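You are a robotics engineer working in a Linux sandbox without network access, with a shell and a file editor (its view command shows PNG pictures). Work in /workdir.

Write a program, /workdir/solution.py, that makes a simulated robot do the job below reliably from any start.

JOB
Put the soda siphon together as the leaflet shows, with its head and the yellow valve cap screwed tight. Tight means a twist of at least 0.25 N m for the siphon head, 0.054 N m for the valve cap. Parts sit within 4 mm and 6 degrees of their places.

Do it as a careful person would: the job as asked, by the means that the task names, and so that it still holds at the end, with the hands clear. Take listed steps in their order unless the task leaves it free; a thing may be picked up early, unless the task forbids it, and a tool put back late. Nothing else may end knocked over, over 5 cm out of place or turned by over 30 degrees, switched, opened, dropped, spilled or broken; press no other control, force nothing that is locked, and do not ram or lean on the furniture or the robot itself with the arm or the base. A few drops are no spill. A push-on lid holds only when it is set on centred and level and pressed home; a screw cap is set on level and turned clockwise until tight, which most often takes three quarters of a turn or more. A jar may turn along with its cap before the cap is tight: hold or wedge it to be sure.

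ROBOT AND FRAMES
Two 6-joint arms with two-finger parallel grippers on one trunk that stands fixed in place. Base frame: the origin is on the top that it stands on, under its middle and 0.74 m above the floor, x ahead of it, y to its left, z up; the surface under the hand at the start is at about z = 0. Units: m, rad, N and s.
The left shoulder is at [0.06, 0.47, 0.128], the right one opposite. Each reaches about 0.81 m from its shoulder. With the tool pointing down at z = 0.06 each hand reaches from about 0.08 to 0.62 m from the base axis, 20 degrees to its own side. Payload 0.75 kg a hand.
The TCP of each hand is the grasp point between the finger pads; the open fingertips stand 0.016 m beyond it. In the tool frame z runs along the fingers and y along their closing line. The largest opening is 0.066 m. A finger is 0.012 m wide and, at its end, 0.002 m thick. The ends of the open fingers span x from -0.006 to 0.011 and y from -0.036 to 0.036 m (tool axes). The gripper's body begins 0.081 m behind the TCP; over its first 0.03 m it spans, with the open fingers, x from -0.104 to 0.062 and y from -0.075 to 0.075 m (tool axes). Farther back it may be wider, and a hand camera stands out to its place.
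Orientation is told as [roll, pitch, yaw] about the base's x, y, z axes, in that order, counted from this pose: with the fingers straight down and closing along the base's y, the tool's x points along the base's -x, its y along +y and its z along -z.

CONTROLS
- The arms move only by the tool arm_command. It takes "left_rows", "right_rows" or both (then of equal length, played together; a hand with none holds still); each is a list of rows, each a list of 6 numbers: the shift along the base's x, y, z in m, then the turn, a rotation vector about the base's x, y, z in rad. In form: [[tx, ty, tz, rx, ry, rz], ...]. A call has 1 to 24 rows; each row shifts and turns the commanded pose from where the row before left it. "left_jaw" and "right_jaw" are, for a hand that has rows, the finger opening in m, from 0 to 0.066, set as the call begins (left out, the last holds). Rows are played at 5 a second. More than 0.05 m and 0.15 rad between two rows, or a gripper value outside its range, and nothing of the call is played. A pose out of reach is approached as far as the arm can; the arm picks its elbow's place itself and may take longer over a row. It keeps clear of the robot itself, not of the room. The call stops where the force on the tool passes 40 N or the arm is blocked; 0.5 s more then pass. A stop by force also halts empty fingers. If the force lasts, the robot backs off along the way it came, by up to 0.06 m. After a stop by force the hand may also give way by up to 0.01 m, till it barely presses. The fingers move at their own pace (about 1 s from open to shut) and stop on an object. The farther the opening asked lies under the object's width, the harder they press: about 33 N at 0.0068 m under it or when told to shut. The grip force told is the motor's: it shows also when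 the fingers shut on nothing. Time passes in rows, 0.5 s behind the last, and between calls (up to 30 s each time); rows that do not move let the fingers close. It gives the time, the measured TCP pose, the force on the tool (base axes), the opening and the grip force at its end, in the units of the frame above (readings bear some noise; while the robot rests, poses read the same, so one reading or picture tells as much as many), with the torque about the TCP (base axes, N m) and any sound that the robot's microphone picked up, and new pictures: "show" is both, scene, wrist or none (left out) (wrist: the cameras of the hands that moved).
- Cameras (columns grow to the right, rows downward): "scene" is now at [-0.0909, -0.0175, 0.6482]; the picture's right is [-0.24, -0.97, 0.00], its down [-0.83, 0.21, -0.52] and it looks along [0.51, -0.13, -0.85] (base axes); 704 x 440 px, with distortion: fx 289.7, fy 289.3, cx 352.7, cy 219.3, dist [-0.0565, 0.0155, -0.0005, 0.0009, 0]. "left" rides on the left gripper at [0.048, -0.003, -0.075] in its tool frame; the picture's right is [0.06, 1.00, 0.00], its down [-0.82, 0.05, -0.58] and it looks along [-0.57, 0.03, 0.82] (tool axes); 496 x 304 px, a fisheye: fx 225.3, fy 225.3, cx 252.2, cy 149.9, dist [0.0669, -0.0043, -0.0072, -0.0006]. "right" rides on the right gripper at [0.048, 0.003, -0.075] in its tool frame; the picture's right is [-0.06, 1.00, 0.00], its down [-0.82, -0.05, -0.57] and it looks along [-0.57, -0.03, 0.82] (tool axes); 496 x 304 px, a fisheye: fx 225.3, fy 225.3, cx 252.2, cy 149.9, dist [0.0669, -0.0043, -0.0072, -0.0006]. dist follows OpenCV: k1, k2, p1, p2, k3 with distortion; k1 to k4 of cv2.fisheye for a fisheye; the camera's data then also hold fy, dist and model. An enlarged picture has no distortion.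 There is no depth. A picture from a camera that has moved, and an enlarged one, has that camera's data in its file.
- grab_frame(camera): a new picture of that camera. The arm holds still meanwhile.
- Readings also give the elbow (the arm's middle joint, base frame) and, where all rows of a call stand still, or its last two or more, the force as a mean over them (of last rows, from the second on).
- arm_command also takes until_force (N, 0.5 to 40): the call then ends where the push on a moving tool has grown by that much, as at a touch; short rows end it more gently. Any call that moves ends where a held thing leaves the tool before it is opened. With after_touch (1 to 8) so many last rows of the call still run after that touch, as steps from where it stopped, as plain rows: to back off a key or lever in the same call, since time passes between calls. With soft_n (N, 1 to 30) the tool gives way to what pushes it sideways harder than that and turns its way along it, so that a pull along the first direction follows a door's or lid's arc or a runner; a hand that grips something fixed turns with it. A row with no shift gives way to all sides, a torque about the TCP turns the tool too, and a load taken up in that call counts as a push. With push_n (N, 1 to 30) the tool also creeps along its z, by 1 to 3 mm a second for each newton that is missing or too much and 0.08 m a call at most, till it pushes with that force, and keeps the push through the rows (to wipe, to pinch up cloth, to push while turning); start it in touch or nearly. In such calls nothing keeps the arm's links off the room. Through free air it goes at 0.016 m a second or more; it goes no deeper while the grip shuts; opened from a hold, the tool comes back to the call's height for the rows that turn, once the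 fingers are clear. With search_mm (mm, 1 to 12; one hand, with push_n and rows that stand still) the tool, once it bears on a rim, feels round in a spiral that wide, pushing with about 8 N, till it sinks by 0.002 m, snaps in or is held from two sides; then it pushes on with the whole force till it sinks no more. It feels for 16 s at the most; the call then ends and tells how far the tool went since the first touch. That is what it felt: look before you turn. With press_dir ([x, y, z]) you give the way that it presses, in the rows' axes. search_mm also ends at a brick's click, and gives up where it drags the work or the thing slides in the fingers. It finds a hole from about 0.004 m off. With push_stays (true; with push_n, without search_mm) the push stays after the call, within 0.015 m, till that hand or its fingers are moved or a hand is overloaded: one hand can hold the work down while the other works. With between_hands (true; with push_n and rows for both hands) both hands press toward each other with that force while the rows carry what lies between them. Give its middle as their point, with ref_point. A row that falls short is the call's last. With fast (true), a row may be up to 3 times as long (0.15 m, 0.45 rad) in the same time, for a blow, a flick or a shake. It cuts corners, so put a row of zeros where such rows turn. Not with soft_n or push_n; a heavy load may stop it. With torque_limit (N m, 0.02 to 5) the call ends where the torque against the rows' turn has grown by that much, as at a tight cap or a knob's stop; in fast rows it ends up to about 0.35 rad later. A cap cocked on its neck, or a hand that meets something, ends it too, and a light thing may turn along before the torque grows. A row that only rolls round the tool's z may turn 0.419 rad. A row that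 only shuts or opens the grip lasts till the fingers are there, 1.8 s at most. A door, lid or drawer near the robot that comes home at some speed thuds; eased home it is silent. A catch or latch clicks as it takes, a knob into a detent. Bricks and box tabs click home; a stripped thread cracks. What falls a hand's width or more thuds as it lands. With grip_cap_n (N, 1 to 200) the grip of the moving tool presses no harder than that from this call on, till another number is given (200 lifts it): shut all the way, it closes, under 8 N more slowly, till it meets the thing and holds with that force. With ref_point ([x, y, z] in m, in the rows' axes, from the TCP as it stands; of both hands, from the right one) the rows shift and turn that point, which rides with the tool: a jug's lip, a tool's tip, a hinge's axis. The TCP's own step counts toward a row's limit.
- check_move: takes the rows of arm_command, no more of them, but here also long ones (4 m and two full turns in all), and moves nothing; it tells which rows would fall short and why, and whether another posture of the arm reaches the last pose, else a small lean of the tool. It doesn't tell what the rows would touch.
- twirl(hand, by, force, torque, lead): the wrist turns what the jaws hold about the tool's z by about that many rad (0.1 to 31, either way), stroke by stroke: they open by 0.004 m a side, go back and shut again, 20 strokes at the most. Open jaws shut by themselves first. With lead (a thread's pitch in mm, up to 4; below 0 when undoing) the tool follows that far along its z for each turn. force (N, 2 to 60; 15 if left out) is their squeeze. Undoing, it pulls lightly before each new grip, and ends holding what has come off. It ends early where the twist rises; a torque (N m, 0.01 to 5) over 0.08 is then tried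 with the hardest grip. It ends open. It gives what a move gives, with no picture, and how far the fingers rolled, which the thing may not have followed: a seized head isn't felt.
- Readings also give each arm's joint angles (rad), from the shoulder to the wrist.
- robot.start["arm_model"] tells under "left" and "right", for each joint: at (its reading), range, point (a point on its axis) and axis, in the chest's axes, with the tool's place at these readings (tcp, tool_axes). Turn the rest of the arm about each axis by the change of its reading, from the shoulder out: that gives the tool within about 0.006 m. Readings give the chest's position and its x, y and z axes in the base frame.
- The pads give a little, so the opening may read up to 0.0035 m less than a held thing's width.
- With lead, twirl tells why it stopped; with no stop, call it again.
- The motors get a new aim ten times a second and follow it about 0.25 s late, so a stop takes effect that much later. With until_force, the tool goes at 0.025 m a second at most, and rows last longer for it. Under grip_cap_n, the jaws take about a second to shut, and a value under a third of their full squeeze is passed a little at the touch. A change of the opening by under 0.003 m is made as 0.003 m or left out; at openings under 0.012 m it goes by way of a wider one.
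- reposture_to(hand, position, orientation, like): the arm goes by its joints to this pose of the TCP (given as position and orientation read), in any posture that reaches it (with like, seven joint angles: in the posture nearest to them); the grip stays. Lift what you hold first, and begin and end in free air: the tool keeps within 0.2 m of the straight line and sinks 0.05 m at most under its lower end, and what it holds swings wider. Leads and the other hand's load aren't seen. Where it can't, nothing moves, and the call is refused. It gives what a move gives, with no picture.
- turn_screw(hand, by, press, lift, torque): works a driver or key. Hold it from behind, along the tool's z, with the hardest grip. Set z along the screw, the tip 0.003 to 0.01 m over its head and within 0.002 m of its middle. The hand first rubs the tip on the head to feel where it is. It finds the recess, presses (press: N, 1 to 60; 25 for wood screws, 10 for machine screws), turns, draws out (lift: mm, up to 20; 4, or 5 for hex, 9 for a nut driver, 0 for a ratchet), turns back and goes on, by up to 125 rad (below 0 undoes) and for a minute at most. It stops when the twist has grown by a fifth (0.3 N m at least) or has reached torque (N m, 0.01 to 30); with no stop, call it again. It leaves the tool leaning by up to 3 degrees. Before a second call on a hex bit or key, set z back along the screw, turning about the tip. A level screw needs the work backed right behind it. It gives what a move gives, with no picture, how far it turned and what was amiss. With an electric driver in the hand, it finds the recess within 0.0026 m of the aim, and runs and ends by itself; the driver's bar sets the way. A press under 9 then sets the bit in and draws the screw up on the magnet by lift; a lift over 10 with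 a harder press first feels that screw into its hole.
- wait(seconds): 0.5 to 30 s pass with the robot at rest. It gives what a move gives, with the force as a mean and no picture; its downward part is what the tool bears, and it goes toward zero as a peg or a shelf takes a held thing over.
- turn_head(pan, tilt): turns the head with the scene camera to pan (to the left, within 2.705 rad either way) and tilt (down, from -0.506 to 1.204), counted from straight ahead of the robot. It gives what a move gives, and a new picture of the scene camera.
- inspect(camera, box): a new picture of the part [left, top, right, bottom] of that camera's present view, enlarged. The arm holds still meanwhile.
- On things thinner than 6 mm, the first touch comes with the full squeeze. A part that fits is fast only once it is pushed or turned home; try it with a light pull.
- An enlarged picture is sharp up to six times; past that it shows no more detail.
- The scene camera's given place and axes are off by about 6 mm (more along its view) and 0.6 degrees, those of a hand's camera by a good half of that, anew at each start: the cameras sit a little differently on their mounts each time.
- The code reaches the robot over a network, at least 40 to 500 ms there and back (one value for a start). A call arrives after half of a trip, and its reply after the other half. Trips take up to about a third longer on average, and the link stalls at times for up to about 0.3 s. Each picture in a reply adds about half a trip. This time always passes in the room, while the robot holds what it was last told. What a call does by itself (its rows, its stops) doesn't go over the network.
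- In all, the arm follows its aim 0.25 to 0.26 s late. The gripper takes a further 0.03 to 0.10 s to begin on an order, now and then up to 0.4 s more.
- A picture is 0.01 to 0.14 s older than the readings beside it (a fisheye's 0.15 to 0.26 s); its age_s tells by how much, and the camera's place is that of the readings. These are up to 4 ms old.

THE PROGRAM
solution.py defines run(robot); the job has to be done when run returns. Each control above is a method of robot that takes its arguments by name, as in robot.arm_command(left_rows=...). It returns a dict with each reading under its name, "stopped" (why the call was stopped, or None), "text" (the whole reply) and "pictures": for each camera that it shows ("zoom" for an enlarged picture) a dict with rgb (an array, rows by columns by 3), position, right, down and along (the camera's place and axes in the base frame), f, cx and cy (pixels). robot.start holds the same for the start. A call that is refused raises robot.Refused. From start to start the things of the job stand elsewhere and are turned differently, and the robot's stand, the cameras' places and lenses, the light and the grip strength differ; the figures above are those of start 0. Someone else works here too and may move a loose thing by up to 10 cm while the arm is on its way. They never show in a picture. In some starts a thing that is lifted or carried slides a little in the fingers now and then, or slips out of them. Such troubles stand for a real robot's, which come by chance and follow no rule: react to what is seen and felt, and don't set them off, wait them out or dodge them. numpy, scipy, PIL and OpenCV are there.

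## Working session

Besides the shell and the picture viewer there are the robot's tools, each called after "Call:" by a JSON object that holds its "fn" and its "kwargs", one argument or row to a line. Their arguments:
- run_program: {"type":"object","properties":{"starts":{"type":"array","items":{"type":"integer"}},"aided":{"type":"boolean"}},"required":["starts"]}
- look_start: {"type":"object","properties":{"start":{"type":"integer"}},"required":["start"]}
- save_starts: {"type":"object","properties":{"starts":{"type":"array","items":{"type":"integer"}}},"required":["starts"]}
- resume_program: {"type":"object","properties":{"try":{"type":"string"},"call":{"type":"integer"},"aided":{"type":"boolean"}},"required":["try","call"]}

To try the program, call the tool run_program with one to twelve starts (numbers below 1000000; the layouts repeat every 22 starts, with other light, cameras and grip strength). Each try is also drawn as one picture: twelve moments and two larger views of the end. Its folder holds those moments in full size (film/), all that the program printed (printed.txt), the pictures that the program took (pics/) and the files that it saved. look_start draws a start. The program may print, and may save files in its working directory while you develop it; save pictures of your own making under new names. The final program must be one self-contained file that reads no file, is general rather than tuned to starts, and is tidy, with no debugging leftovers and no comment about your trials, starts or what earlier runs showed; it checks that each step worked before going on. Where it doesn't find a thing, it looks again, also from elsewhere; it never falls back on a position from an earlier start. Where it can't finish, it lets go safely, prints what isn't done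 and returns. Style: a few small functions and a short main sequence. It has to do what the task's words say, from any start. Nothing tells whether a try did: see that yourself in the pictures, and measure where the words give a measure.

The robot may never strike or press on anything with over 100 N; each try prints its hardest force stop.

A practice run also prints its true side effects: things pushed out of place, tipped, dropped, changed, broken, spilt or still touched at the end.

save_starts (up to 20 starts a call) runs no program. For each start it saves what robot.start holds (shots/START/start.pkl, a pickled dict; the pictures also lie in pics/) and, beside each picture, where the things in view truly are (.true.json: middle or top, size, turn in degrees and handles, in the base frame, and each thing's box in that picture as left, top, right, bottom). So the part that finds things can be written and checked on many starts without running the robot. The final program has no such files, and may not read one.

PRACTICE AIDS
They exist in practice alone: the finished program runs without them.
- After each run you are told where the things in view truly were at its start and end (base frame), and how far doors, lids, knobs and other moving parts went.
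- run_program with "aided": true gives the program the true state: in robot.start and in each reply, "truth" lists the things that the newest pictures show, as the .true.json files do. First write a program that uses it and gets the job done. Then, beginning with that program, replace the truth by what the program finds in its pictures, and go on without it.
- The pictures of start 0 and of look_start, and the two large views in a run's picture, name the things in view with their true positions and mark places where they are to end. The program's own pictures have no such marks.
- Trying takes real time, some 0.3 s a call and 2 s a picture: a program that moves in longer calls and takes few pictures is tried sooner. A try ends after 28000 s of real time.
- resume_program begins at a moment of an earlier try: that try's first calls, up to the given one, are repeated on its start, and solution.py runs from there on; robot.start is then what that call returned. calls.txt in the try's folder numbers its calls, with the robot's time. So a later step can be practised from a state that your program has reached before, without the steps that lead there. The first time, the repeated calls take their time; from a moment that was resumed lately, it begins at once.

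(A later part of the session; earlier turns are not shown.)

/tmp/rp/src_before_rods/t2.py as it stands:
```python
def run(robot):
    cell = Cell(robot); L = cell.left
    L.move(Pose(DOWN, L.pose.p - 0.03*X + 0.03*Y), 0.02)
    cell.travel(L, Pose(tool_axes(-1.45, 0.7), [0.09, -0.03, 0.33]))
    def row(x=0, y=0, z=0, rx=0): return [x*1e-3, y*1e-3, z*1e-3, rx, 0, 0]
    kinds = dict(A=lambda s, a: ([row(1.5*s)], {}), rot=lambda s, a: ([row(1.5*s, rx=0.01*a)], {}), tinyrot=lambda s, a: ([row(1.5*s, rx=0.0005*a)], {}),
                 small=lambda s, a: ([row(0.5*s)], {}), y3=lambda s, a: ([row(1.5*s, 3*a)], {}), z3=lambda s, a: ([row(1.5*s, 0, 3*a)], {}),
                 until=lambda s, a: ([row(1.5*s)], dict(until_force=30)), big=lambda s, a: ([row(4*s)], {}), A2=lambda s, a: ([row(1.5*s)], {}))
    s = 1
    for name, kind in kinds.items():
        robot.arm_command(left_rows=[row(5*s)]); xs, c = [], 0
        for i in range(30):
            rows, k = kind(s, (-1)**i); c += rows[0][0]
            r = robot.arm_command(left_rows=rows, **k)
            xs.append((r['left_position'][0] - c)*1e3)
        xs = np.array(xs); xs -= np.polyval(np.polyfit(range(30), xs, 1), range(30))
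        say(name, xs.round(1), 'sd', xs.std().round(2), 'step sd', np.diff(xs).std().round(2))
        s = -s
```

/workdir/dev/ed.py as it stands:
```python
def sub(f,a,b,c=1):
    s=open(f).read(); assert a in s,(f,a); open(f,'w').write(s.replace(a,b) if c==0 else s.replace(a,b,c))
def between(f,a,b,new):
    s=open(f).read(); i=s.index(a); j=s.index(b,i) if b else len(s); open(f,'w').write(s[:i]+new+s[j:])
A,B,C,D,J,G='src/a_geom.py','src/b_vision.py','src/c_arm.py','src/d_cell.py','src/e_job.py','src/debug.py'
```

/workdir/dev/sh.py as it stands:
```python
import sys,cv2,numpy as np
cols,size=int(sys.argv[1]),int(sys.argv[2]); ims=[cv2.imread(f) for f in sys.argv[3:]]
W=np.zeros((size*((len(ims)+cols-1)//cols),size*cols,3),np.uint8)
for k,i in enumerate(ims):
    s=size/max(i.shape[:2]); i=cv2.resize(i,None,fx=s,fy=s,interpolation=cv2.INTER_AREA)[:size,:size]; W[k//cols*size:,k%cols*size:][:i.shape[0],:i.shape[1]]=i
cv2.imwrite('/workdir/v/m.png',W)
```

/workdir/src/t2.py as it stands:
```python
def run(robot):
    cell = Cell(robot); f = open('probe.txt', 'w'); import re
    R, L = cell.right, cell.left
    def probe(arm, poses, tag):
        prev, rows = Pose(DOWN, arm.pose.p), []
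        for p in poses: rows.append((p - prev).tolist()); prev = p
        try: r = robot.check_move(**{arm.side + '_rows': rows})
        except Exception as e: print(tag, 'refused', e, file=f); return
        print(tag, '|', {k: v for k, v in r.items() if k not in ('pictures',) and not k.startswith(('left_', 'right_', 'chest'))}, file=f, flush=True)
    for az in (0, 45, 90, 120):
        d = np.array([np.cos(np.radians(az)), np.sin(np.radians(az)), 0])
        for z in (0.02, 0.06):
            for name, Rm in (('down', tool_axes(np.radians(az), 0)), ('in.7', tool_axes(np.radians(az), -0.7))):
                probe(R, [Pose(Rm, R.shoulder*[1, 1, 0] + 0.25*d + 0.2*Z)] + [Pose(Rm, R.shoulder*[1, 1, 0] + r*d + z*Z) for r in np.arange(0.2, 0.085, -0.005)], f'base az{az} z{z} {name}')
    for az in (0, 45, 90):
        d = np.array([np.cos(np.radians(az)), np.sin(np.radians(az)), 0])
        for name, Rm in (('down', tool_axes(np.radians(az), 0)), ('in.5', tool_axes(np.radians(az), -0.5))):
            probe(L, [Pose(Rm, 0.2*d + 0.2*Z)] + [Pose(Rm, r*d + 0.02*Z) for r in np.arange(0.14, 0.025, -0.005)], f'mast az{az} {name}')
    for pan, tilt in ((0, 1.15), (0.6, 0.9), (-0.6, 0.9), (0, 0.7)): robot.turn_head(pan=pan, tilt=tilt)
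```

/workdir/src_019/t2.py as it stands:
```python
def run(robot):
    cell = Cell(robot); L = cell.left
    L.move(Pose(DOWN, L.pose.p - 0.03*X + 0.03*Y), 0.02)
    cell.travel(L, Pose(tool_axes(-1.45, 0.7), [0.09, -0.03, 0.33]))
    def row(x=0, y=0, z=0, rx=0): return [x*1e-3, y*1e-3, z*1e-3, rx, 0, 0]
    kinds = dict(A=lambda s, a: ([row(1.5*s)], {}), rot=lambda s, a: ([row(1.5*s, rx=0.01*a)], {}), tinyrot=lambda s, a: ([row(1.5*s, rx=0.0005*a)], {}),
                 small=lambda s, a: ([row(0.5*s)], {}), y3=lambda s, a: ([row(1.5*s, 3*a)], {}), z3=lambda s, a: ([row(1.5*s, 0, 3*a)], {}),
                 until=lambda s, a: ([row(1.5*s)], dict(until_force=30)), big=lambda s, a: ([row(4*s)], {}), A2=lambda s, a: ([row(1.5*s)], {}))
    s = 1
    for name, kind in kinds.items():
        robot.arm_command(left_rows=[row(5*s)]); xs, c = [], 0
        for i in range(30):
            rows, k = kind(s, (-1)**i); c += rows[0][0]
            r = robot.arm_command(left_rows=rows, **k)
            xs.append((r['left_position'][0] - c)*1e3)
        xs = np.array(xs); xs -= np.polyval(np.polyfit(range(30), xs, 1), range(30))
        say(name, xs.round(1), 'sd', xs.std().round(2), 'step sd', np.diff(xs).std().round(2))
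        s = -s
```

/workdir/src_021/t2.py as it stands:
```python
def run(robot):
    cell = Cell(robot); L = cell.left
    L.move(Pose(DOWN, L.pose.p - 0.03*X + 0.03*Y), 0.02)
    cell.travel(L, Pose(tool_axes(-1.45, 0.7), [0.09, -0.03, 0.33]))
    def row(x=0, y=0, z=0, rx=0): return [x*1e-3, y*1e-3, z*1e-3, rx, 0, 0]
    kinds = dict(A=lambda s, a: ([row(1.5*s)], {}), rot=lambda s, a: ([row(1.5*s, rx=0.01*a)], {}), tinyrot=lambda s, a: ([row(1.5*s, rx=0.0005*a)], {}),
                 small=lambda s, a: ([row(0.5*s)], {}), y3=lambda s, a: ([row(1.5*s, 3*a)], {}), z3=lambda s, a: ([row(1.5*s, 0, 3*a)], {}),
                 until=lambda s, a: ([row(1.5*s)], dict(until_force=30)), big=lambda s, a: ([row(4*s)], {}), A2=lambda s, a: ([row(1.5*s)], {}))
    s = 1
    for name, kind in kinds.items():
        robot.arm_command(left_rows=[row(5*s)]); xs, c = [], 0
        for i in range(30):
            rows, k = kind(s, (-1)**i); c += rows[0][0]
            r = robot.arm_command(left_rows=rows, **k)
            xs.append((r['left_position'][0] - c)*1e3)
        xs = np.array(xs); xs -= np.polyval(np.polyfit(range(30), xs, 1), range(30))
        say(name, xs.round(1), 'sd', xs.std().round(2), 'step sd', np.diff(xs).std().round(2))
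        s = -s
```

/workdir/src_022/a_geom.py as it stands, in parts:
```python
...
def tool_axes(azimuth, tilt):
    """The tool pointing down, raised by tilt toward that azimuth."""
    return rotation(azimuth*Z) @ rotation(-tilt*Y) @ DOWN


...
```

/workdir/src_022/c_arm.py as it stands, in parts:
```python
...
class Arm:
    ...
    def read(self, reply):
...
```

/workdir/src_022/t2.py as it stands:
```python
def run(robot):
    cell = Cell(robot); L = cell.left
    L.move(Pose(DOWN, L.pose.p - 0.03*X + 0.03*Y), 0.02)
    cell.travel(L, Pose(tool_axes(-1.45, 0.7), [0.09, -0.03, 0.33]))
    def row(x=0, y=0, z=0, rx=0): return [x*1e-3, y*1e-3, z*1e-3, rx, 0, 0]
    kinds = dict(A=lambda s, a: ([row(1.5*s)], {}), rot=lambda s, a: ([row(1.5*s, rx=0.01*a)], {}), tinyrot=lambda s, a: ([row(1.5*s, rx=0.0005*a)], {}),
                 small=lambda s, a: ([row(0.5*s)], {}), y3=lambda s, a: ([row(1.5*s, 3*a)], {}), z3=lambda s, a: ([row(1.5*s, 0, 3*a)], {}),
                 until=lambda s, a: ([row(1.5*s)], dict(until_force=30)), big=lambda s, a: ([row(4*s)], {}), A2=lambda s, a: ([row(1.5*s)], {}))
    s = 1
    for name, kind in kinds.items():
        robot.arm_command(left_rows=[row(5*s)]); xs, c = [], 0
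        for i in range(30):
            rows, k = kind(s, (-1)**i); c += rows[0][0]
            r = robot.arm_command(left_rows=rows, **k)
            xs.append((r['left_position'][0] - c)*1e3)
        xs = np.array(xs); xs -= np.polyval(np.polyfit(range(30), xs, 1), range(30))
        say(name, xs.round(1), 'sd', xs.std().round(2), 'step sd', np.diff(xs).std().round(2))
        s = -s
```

Call:
{"fn": "run_program", "kwargs": {
  "starts": [26],
  "aided": true
}}

```text
start 26: the program ran to its end; ended at 11 s after 27 calls; force stops 0; side effects: none; picture: runs/023_start26/film.png
truly, at the start (base frame, m): siphon bottle middle [0.141, -0.037, 0.111], turned -110.0 degrees; neck sleeve middle [0.162, 0.261, 0.034], turned -73.0 degrees; sealing ring middle [0.182, 0.194, 0.035], turned -73.0 degrees; riser tube middle [0.203, 0.127, 0.108], turned -73.0 degrees; siphon head middle [0.123, -0.144, 0.036], turned -84.0 degrees; valve cap middle [0.017, -0.304, 0.009], turned -53.0 degrees; drying block middle [0.182, 0.194, 0.017], turned -73.0 degrees; leaflet middle [0.414, -0.347, 0.133], turned -71.0 degrees
truly, at the end (base frame, m): siphon bottle middle [0.141, -0.037, 0.111], turned -110.0 degrees; neck sleeve middle [0.162, 0.261, 0.034], turned -73.0 degrees; sealing ring middle [0.182, 0.194, 0.035], turned -73.0 degrees; riser tube middle [0.203, 0.127, 0.108], turned -73.0 degrees; siphon head middle [0.123, -0.144, 0.036], turned -84.0 degrees; valve cap middle [0.017, -0.304, 0.009], turned -53.0 degrees; drying block middle [0.182, 0.194, 0.017], turned -73.0 degrees; leaflet middle [0.414, -0.347, 0.133], turned -71.0 degrees
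```

```bash
cd /workdir; head -1 runs/023_start26/probe.txt | cut -c1-900; python3 - <<'E'
import re
for l in open('runs/023_start26/probe.txt'):
    print(l.split('|')[0], re.findall(r"row (\d+): ([a-z' ]{0,32})[^;]*; short by ([\d.]+)",l)[:2])
E
ls runs/023_start26/pics; python3 dev/sh.py 2 704 $(ls runs/023_start26/pics/*scene.png | tail -4)
```

```text
base az0 z0.02 down | {'stopped': None, 'text': "right hand would fall short: row 15, 16, 17, 18, 19, 20, 21, 22, 23, 24 (row 15: the arm would meet the robot's body; short by 0.003 m and 0.0 rad; no clear posture reaches the last pose from here)", 'right hand would fall short': "row 15, 16, 17, 18, 19, 20, 21, 22, 23, 24 (row 15: the arm would meet the robot's body; short by 0.003 m and 0.0 rad; no clear posture reaches the last pose from here)", 'truth': [{'name': 'siphon bottle', 'centre': [0.141, -0.037, 0.111], 'size': [0.093, 0.093, 0.222], 'yaw': -110.0, 'tilt': 0, 'foot_top_z': [0.0, 0.222]}, {'name': 'neck sleeve', 'centre': [0.162, 0.261, 0.034], 'size': [0.035, 0.035, 0.055], 'yaw': -73.0, 'tilt': 0, 'foot_top_z': [0.006, 0.061]}, {'name': 'sealing ring', 'centre': [0.182, 0.194, 0.035], 'size': [0.035, 0.035, 0.014], 'yaw': -73.0, 'tilt': 0, 'foot_top_z': [0.028, 0.042]}, {'n
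base az0 z0.02 down  [('15', "the arm would meet the robot's b", '0.003'), ('15', "the arm would meet the robot's b", '0.003')]
base az0 z0.02 in.7  [('19', "the arm would meet the robot's b", '0.008'), ('19', "the arm would meet the robot's b", '0.008')]
base az0 z0.06 down  [('18', "the arm would meet the robot's b", '0.006'), ('18', "the arm would meet the robot's b", '0.006')]
base az0 z0.06 in.7  [('17', "the arm would meet the robot's b", '0.005'), ('17', "the arm would meet the robot's b", '0.005')]
base az45 z0.02 down  [('15', "the arm would meet the robot's b", '0.003'), ('15', "the arm would meet the robot's b", '0.003')]
base az45 z0.02 in.7  [('18', "the arm would meet the robot's b", '0.004'), ('18', "the arm would meet the robot's b", '0.004')]
base az45 z0.06 down  [('18', "the arm would meet the robot's b", '0.007'), ('18', "the arm would meet the robot's b", '0.007')]
base az45 z0.06 in.7  [('17', "the arm would meet the robot's b", '0.007'), ('17', "the arm would meet the robot's b", '0.007')]
base az90 z0.02 down  [('16', "the arm would meet the robot's b", '0.007'), ('16', "the arm would meet the robot's b", '0.007')]
base az90 z0.02 in.7  [('19', "the arm would meet the robot's b", '0.007'), ('19', "the arm would meet the robot's b", '0.007')]
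base az90 z0.06 down  [('18', "the arm would meet the robot's b", '0.006'), ('18', "the arm would meet the robot's b", '0.006')]
base az90 z0.06 in.7  [('17', "the arm would meet the robot's b", '0.004'), ('17', "the arm would meet the robot's b", '0.004')]
base az120 z0.02 down  [('16', "the arm would meet the robot's b", '0.004'), ('16', "the arm would meet the robot's b", '0.004')]
base az120 z0.02 in.7  [('19', "the arm would meet the robot's b", '0.005'), ('19', "the arm would meet the robot's b", '0.005')]
base az120 z0.06 down  [('18', "the arm would meet the robot's b", '0.005'), ('18', "the arm would meet the robot's b", '0.005')]
base az120 z0.06 in.7  [('17', "the arm would meet the robot's b", '0.003'), ('17', "the arm would meet the robot's b", '0.003')]
mast az0 down refused the rows must be a list of 1 to 24 entries
 []
mast az0 in.5 refused the rows must be a list of 1 to 24 entries
 []
mast az45 down refused the rows must be a list of 1 to 24 entries
 []
mast az45 in.5 refused the rows must be a list of 1 to 24 entries
 []
mast az90 down refused the rows must be a list of 1 to 24 entries
 []
mast az90 in.5 refused the rows must be a list of 1 to 24 entries
 []
000_left.json
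000_left.png
000_right.json
000_right.png
000_scene.json
000_scene.png
001_scene.json
001_scene.png
018_scene.json
018_scene.png
019_scene.json
019_scene.png
020_scene.json
020_scene.png
021_scene.json
021_scene.png
```

View /workdir/v/m.png

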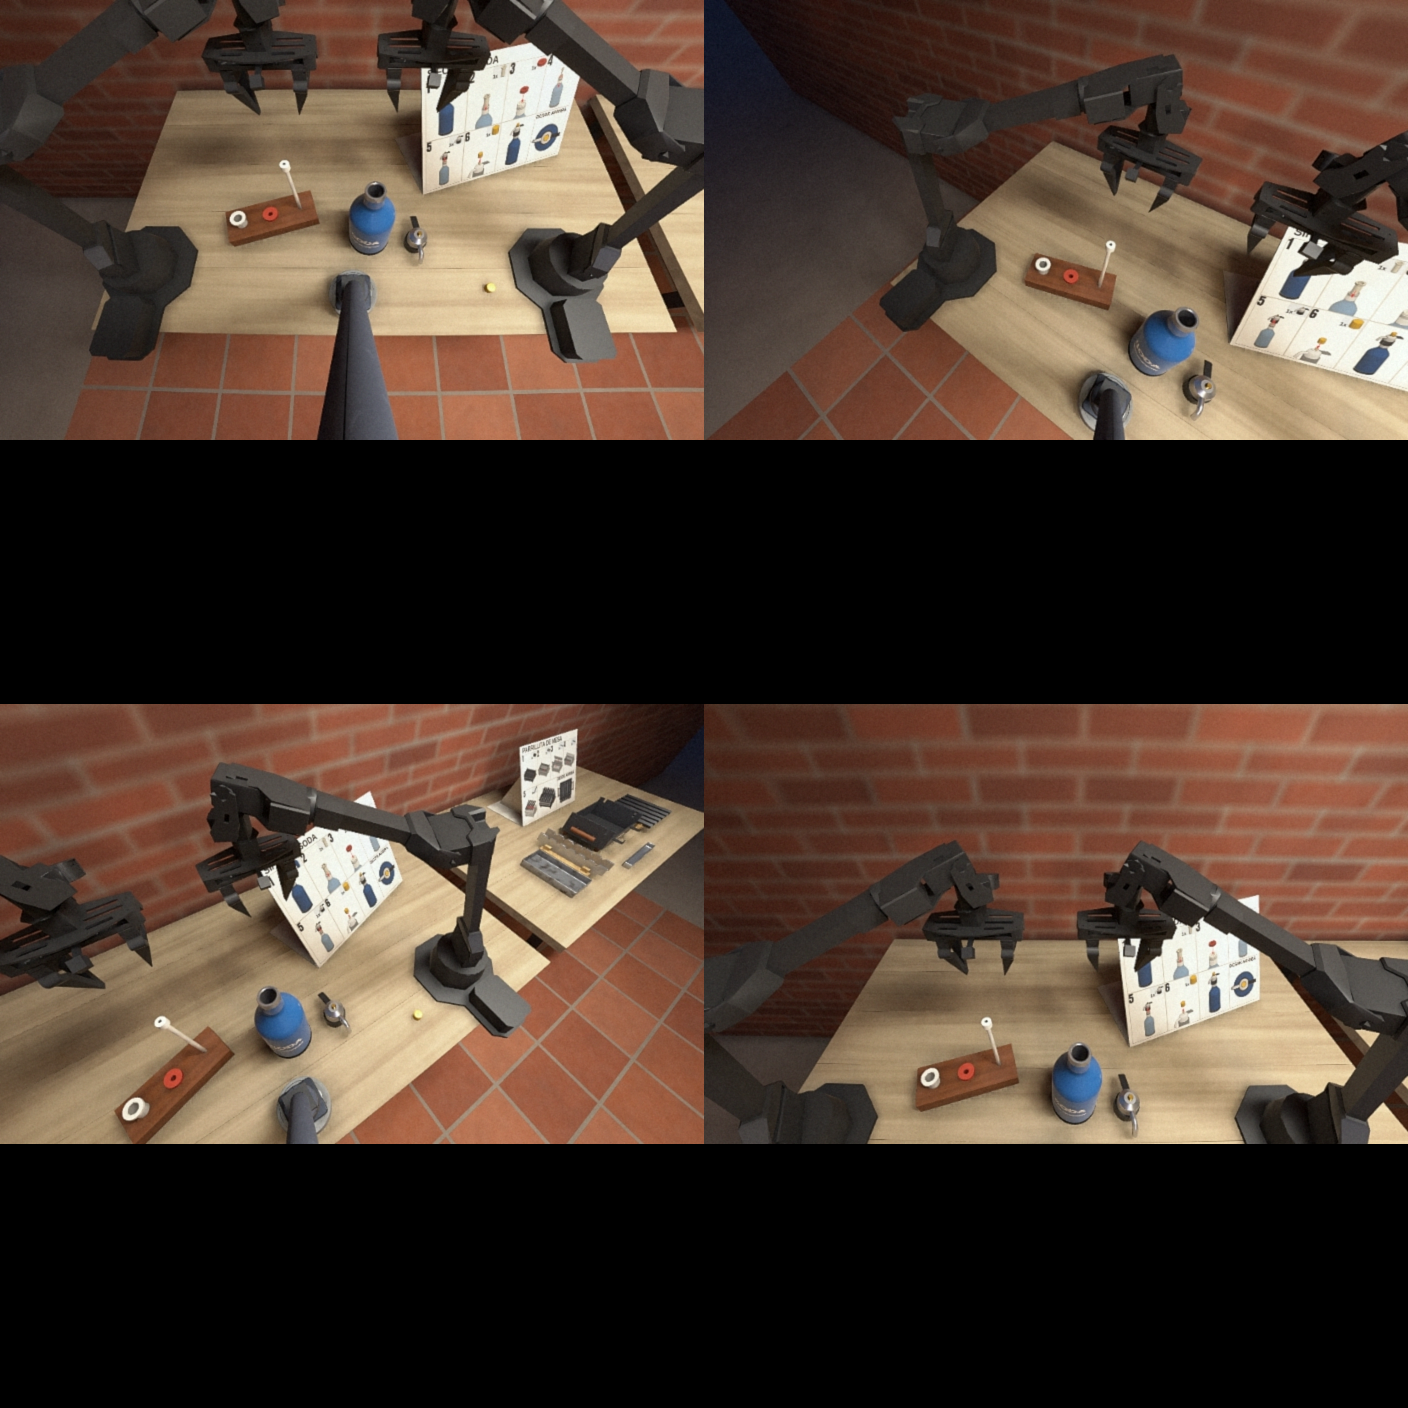

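```bash
cd /workdir; python3 - <<'E'
exec(open('dev/ed.py').read())
sub('src/t2.py',"    for az in (0, 45, 90, 120):","    for az in ():")
sub('src/t2.py',"np.arange(0.14, 0.025, -0.005)","np.arange(0.15, 0.041, -0.005)")
sub('src/t2.py',"for az in (0, 45, 90):","for az in (0, 45, 90, 120):")
sub('src/t2.py',"((0, 1.15), (0.6, 0.9), (-0.6, 0.9), (0, 0.7))","()")
sub('src/t2.py',"(('down', tool_axes(np.radians(az), 0)), ('in.5', tool_axes(np.radians(az), -0.5)))","(('down', tool_axes(np.radians(az), 0)), ('in.5', tool_axes(np.radians(az), -0.5)), ('side', tool_axes(np.radians(az-90), 0)))")
E
./build.sh src/t2.py
```

```text
887 solution.py
```

Call:
{"fn": "run_program", "kwargs": {
  "starts": [26],
  "aided": true
}}

```text
start 26: the program ran to its end; ended at 3 s after 13 calls; force stops 0; side effects: none; picture: runs/024_start26/film.png
truly, at the start (base frame, m): siphon bottle middle [0.141, -0.037, 0.111], turned -110.0 degrees; neck sleeve middle [0.162, 0.261, 0.034], turned -73.0 degrees; sealing ring middle [0.182, 0.194, 0.035], turned -73.0 degrees; riser tube middle [0.203, 0.127, 0.108], turned -73.0 degrees; siphon head middle [0.123, -0.144, 0.036], turned -84.0 degrees; valve cap middle [0.017, -0.304, 0.009], turned -53.0 degrees; drying block middle [0.182, 0.194, 0.017], turned -73.0 degrees; leaflet middle [0.414, -0.347, 0.133], turned -71.0 degrees
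truly, at the end (base frame, m): siphon bottle middle [0.141, -0.037, 0.111], turned -110.0 degrees; neck sleeve middle [0.162, 0.261, 0.034], turned -73.0 degrees; sealing ring middle [0.182, 0.194, 0.035], turned -73.0 degrees; riser tube middle [0.203, 0.127, 0.108], turned -73.0 degrees; siphon head middle [0.123, -0.144, 0.036], turned -84.0 degrees; valve cap middle [0.017, -0.304, 0.009], turned -53.0 degrees; drying block middle [0.182, 0.194, 0.017], turned -73.0 degrees; leaflet middle [0.414, -0.347, 0.133], turned -71.0 degrees
```

```bash
cd /workdir; python3 - <<'E'
import re
for l in open('runs/024_start26/probe.txt'):
    print(l.split('|')[0], [(round(.15-.005*(int(a)-2),3),b,c) for a,b,c in re.findall(r"row (\d+): ([a-z' ]{0,40})[^;]*; short by ([\d.]+)",l)[:1]])
E
```

```text
mast az0 down  [(0.075, "the arm would meet the robot's body", '0.005')]
mast az0 in.5  [(0.05, "the arm would meet the robot's body", '0.007')]
mast az0 side  [(0.1, "the arm would meet the robot's body", '0.005')]
mast az45 down  [(0.08, "the arm would meet the robot's body", '0.005')]
mast az45 in.5  [(0.05, "the arm would meet the robot's body", '0.004')]
mast az45 side  [(0.1, "the arm would meet the robot's body", '0.003')]
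mast az90 down  [(0.155, 'joint ', '0.035')]
mast az90 in.5  [(0.155, 'joint ', '0.035')]
mast az90 side  [(0.095, "the arm would meet the robot's body", '0.007')]
mast az120 down  [(0.155, 'joint ', '0.13')]
mast az120 in.5  [(0.155, 'joint ', '0.138')]
mast az120 side  [(0.095, "the arm would meet the robot's body", '0.007')]
```

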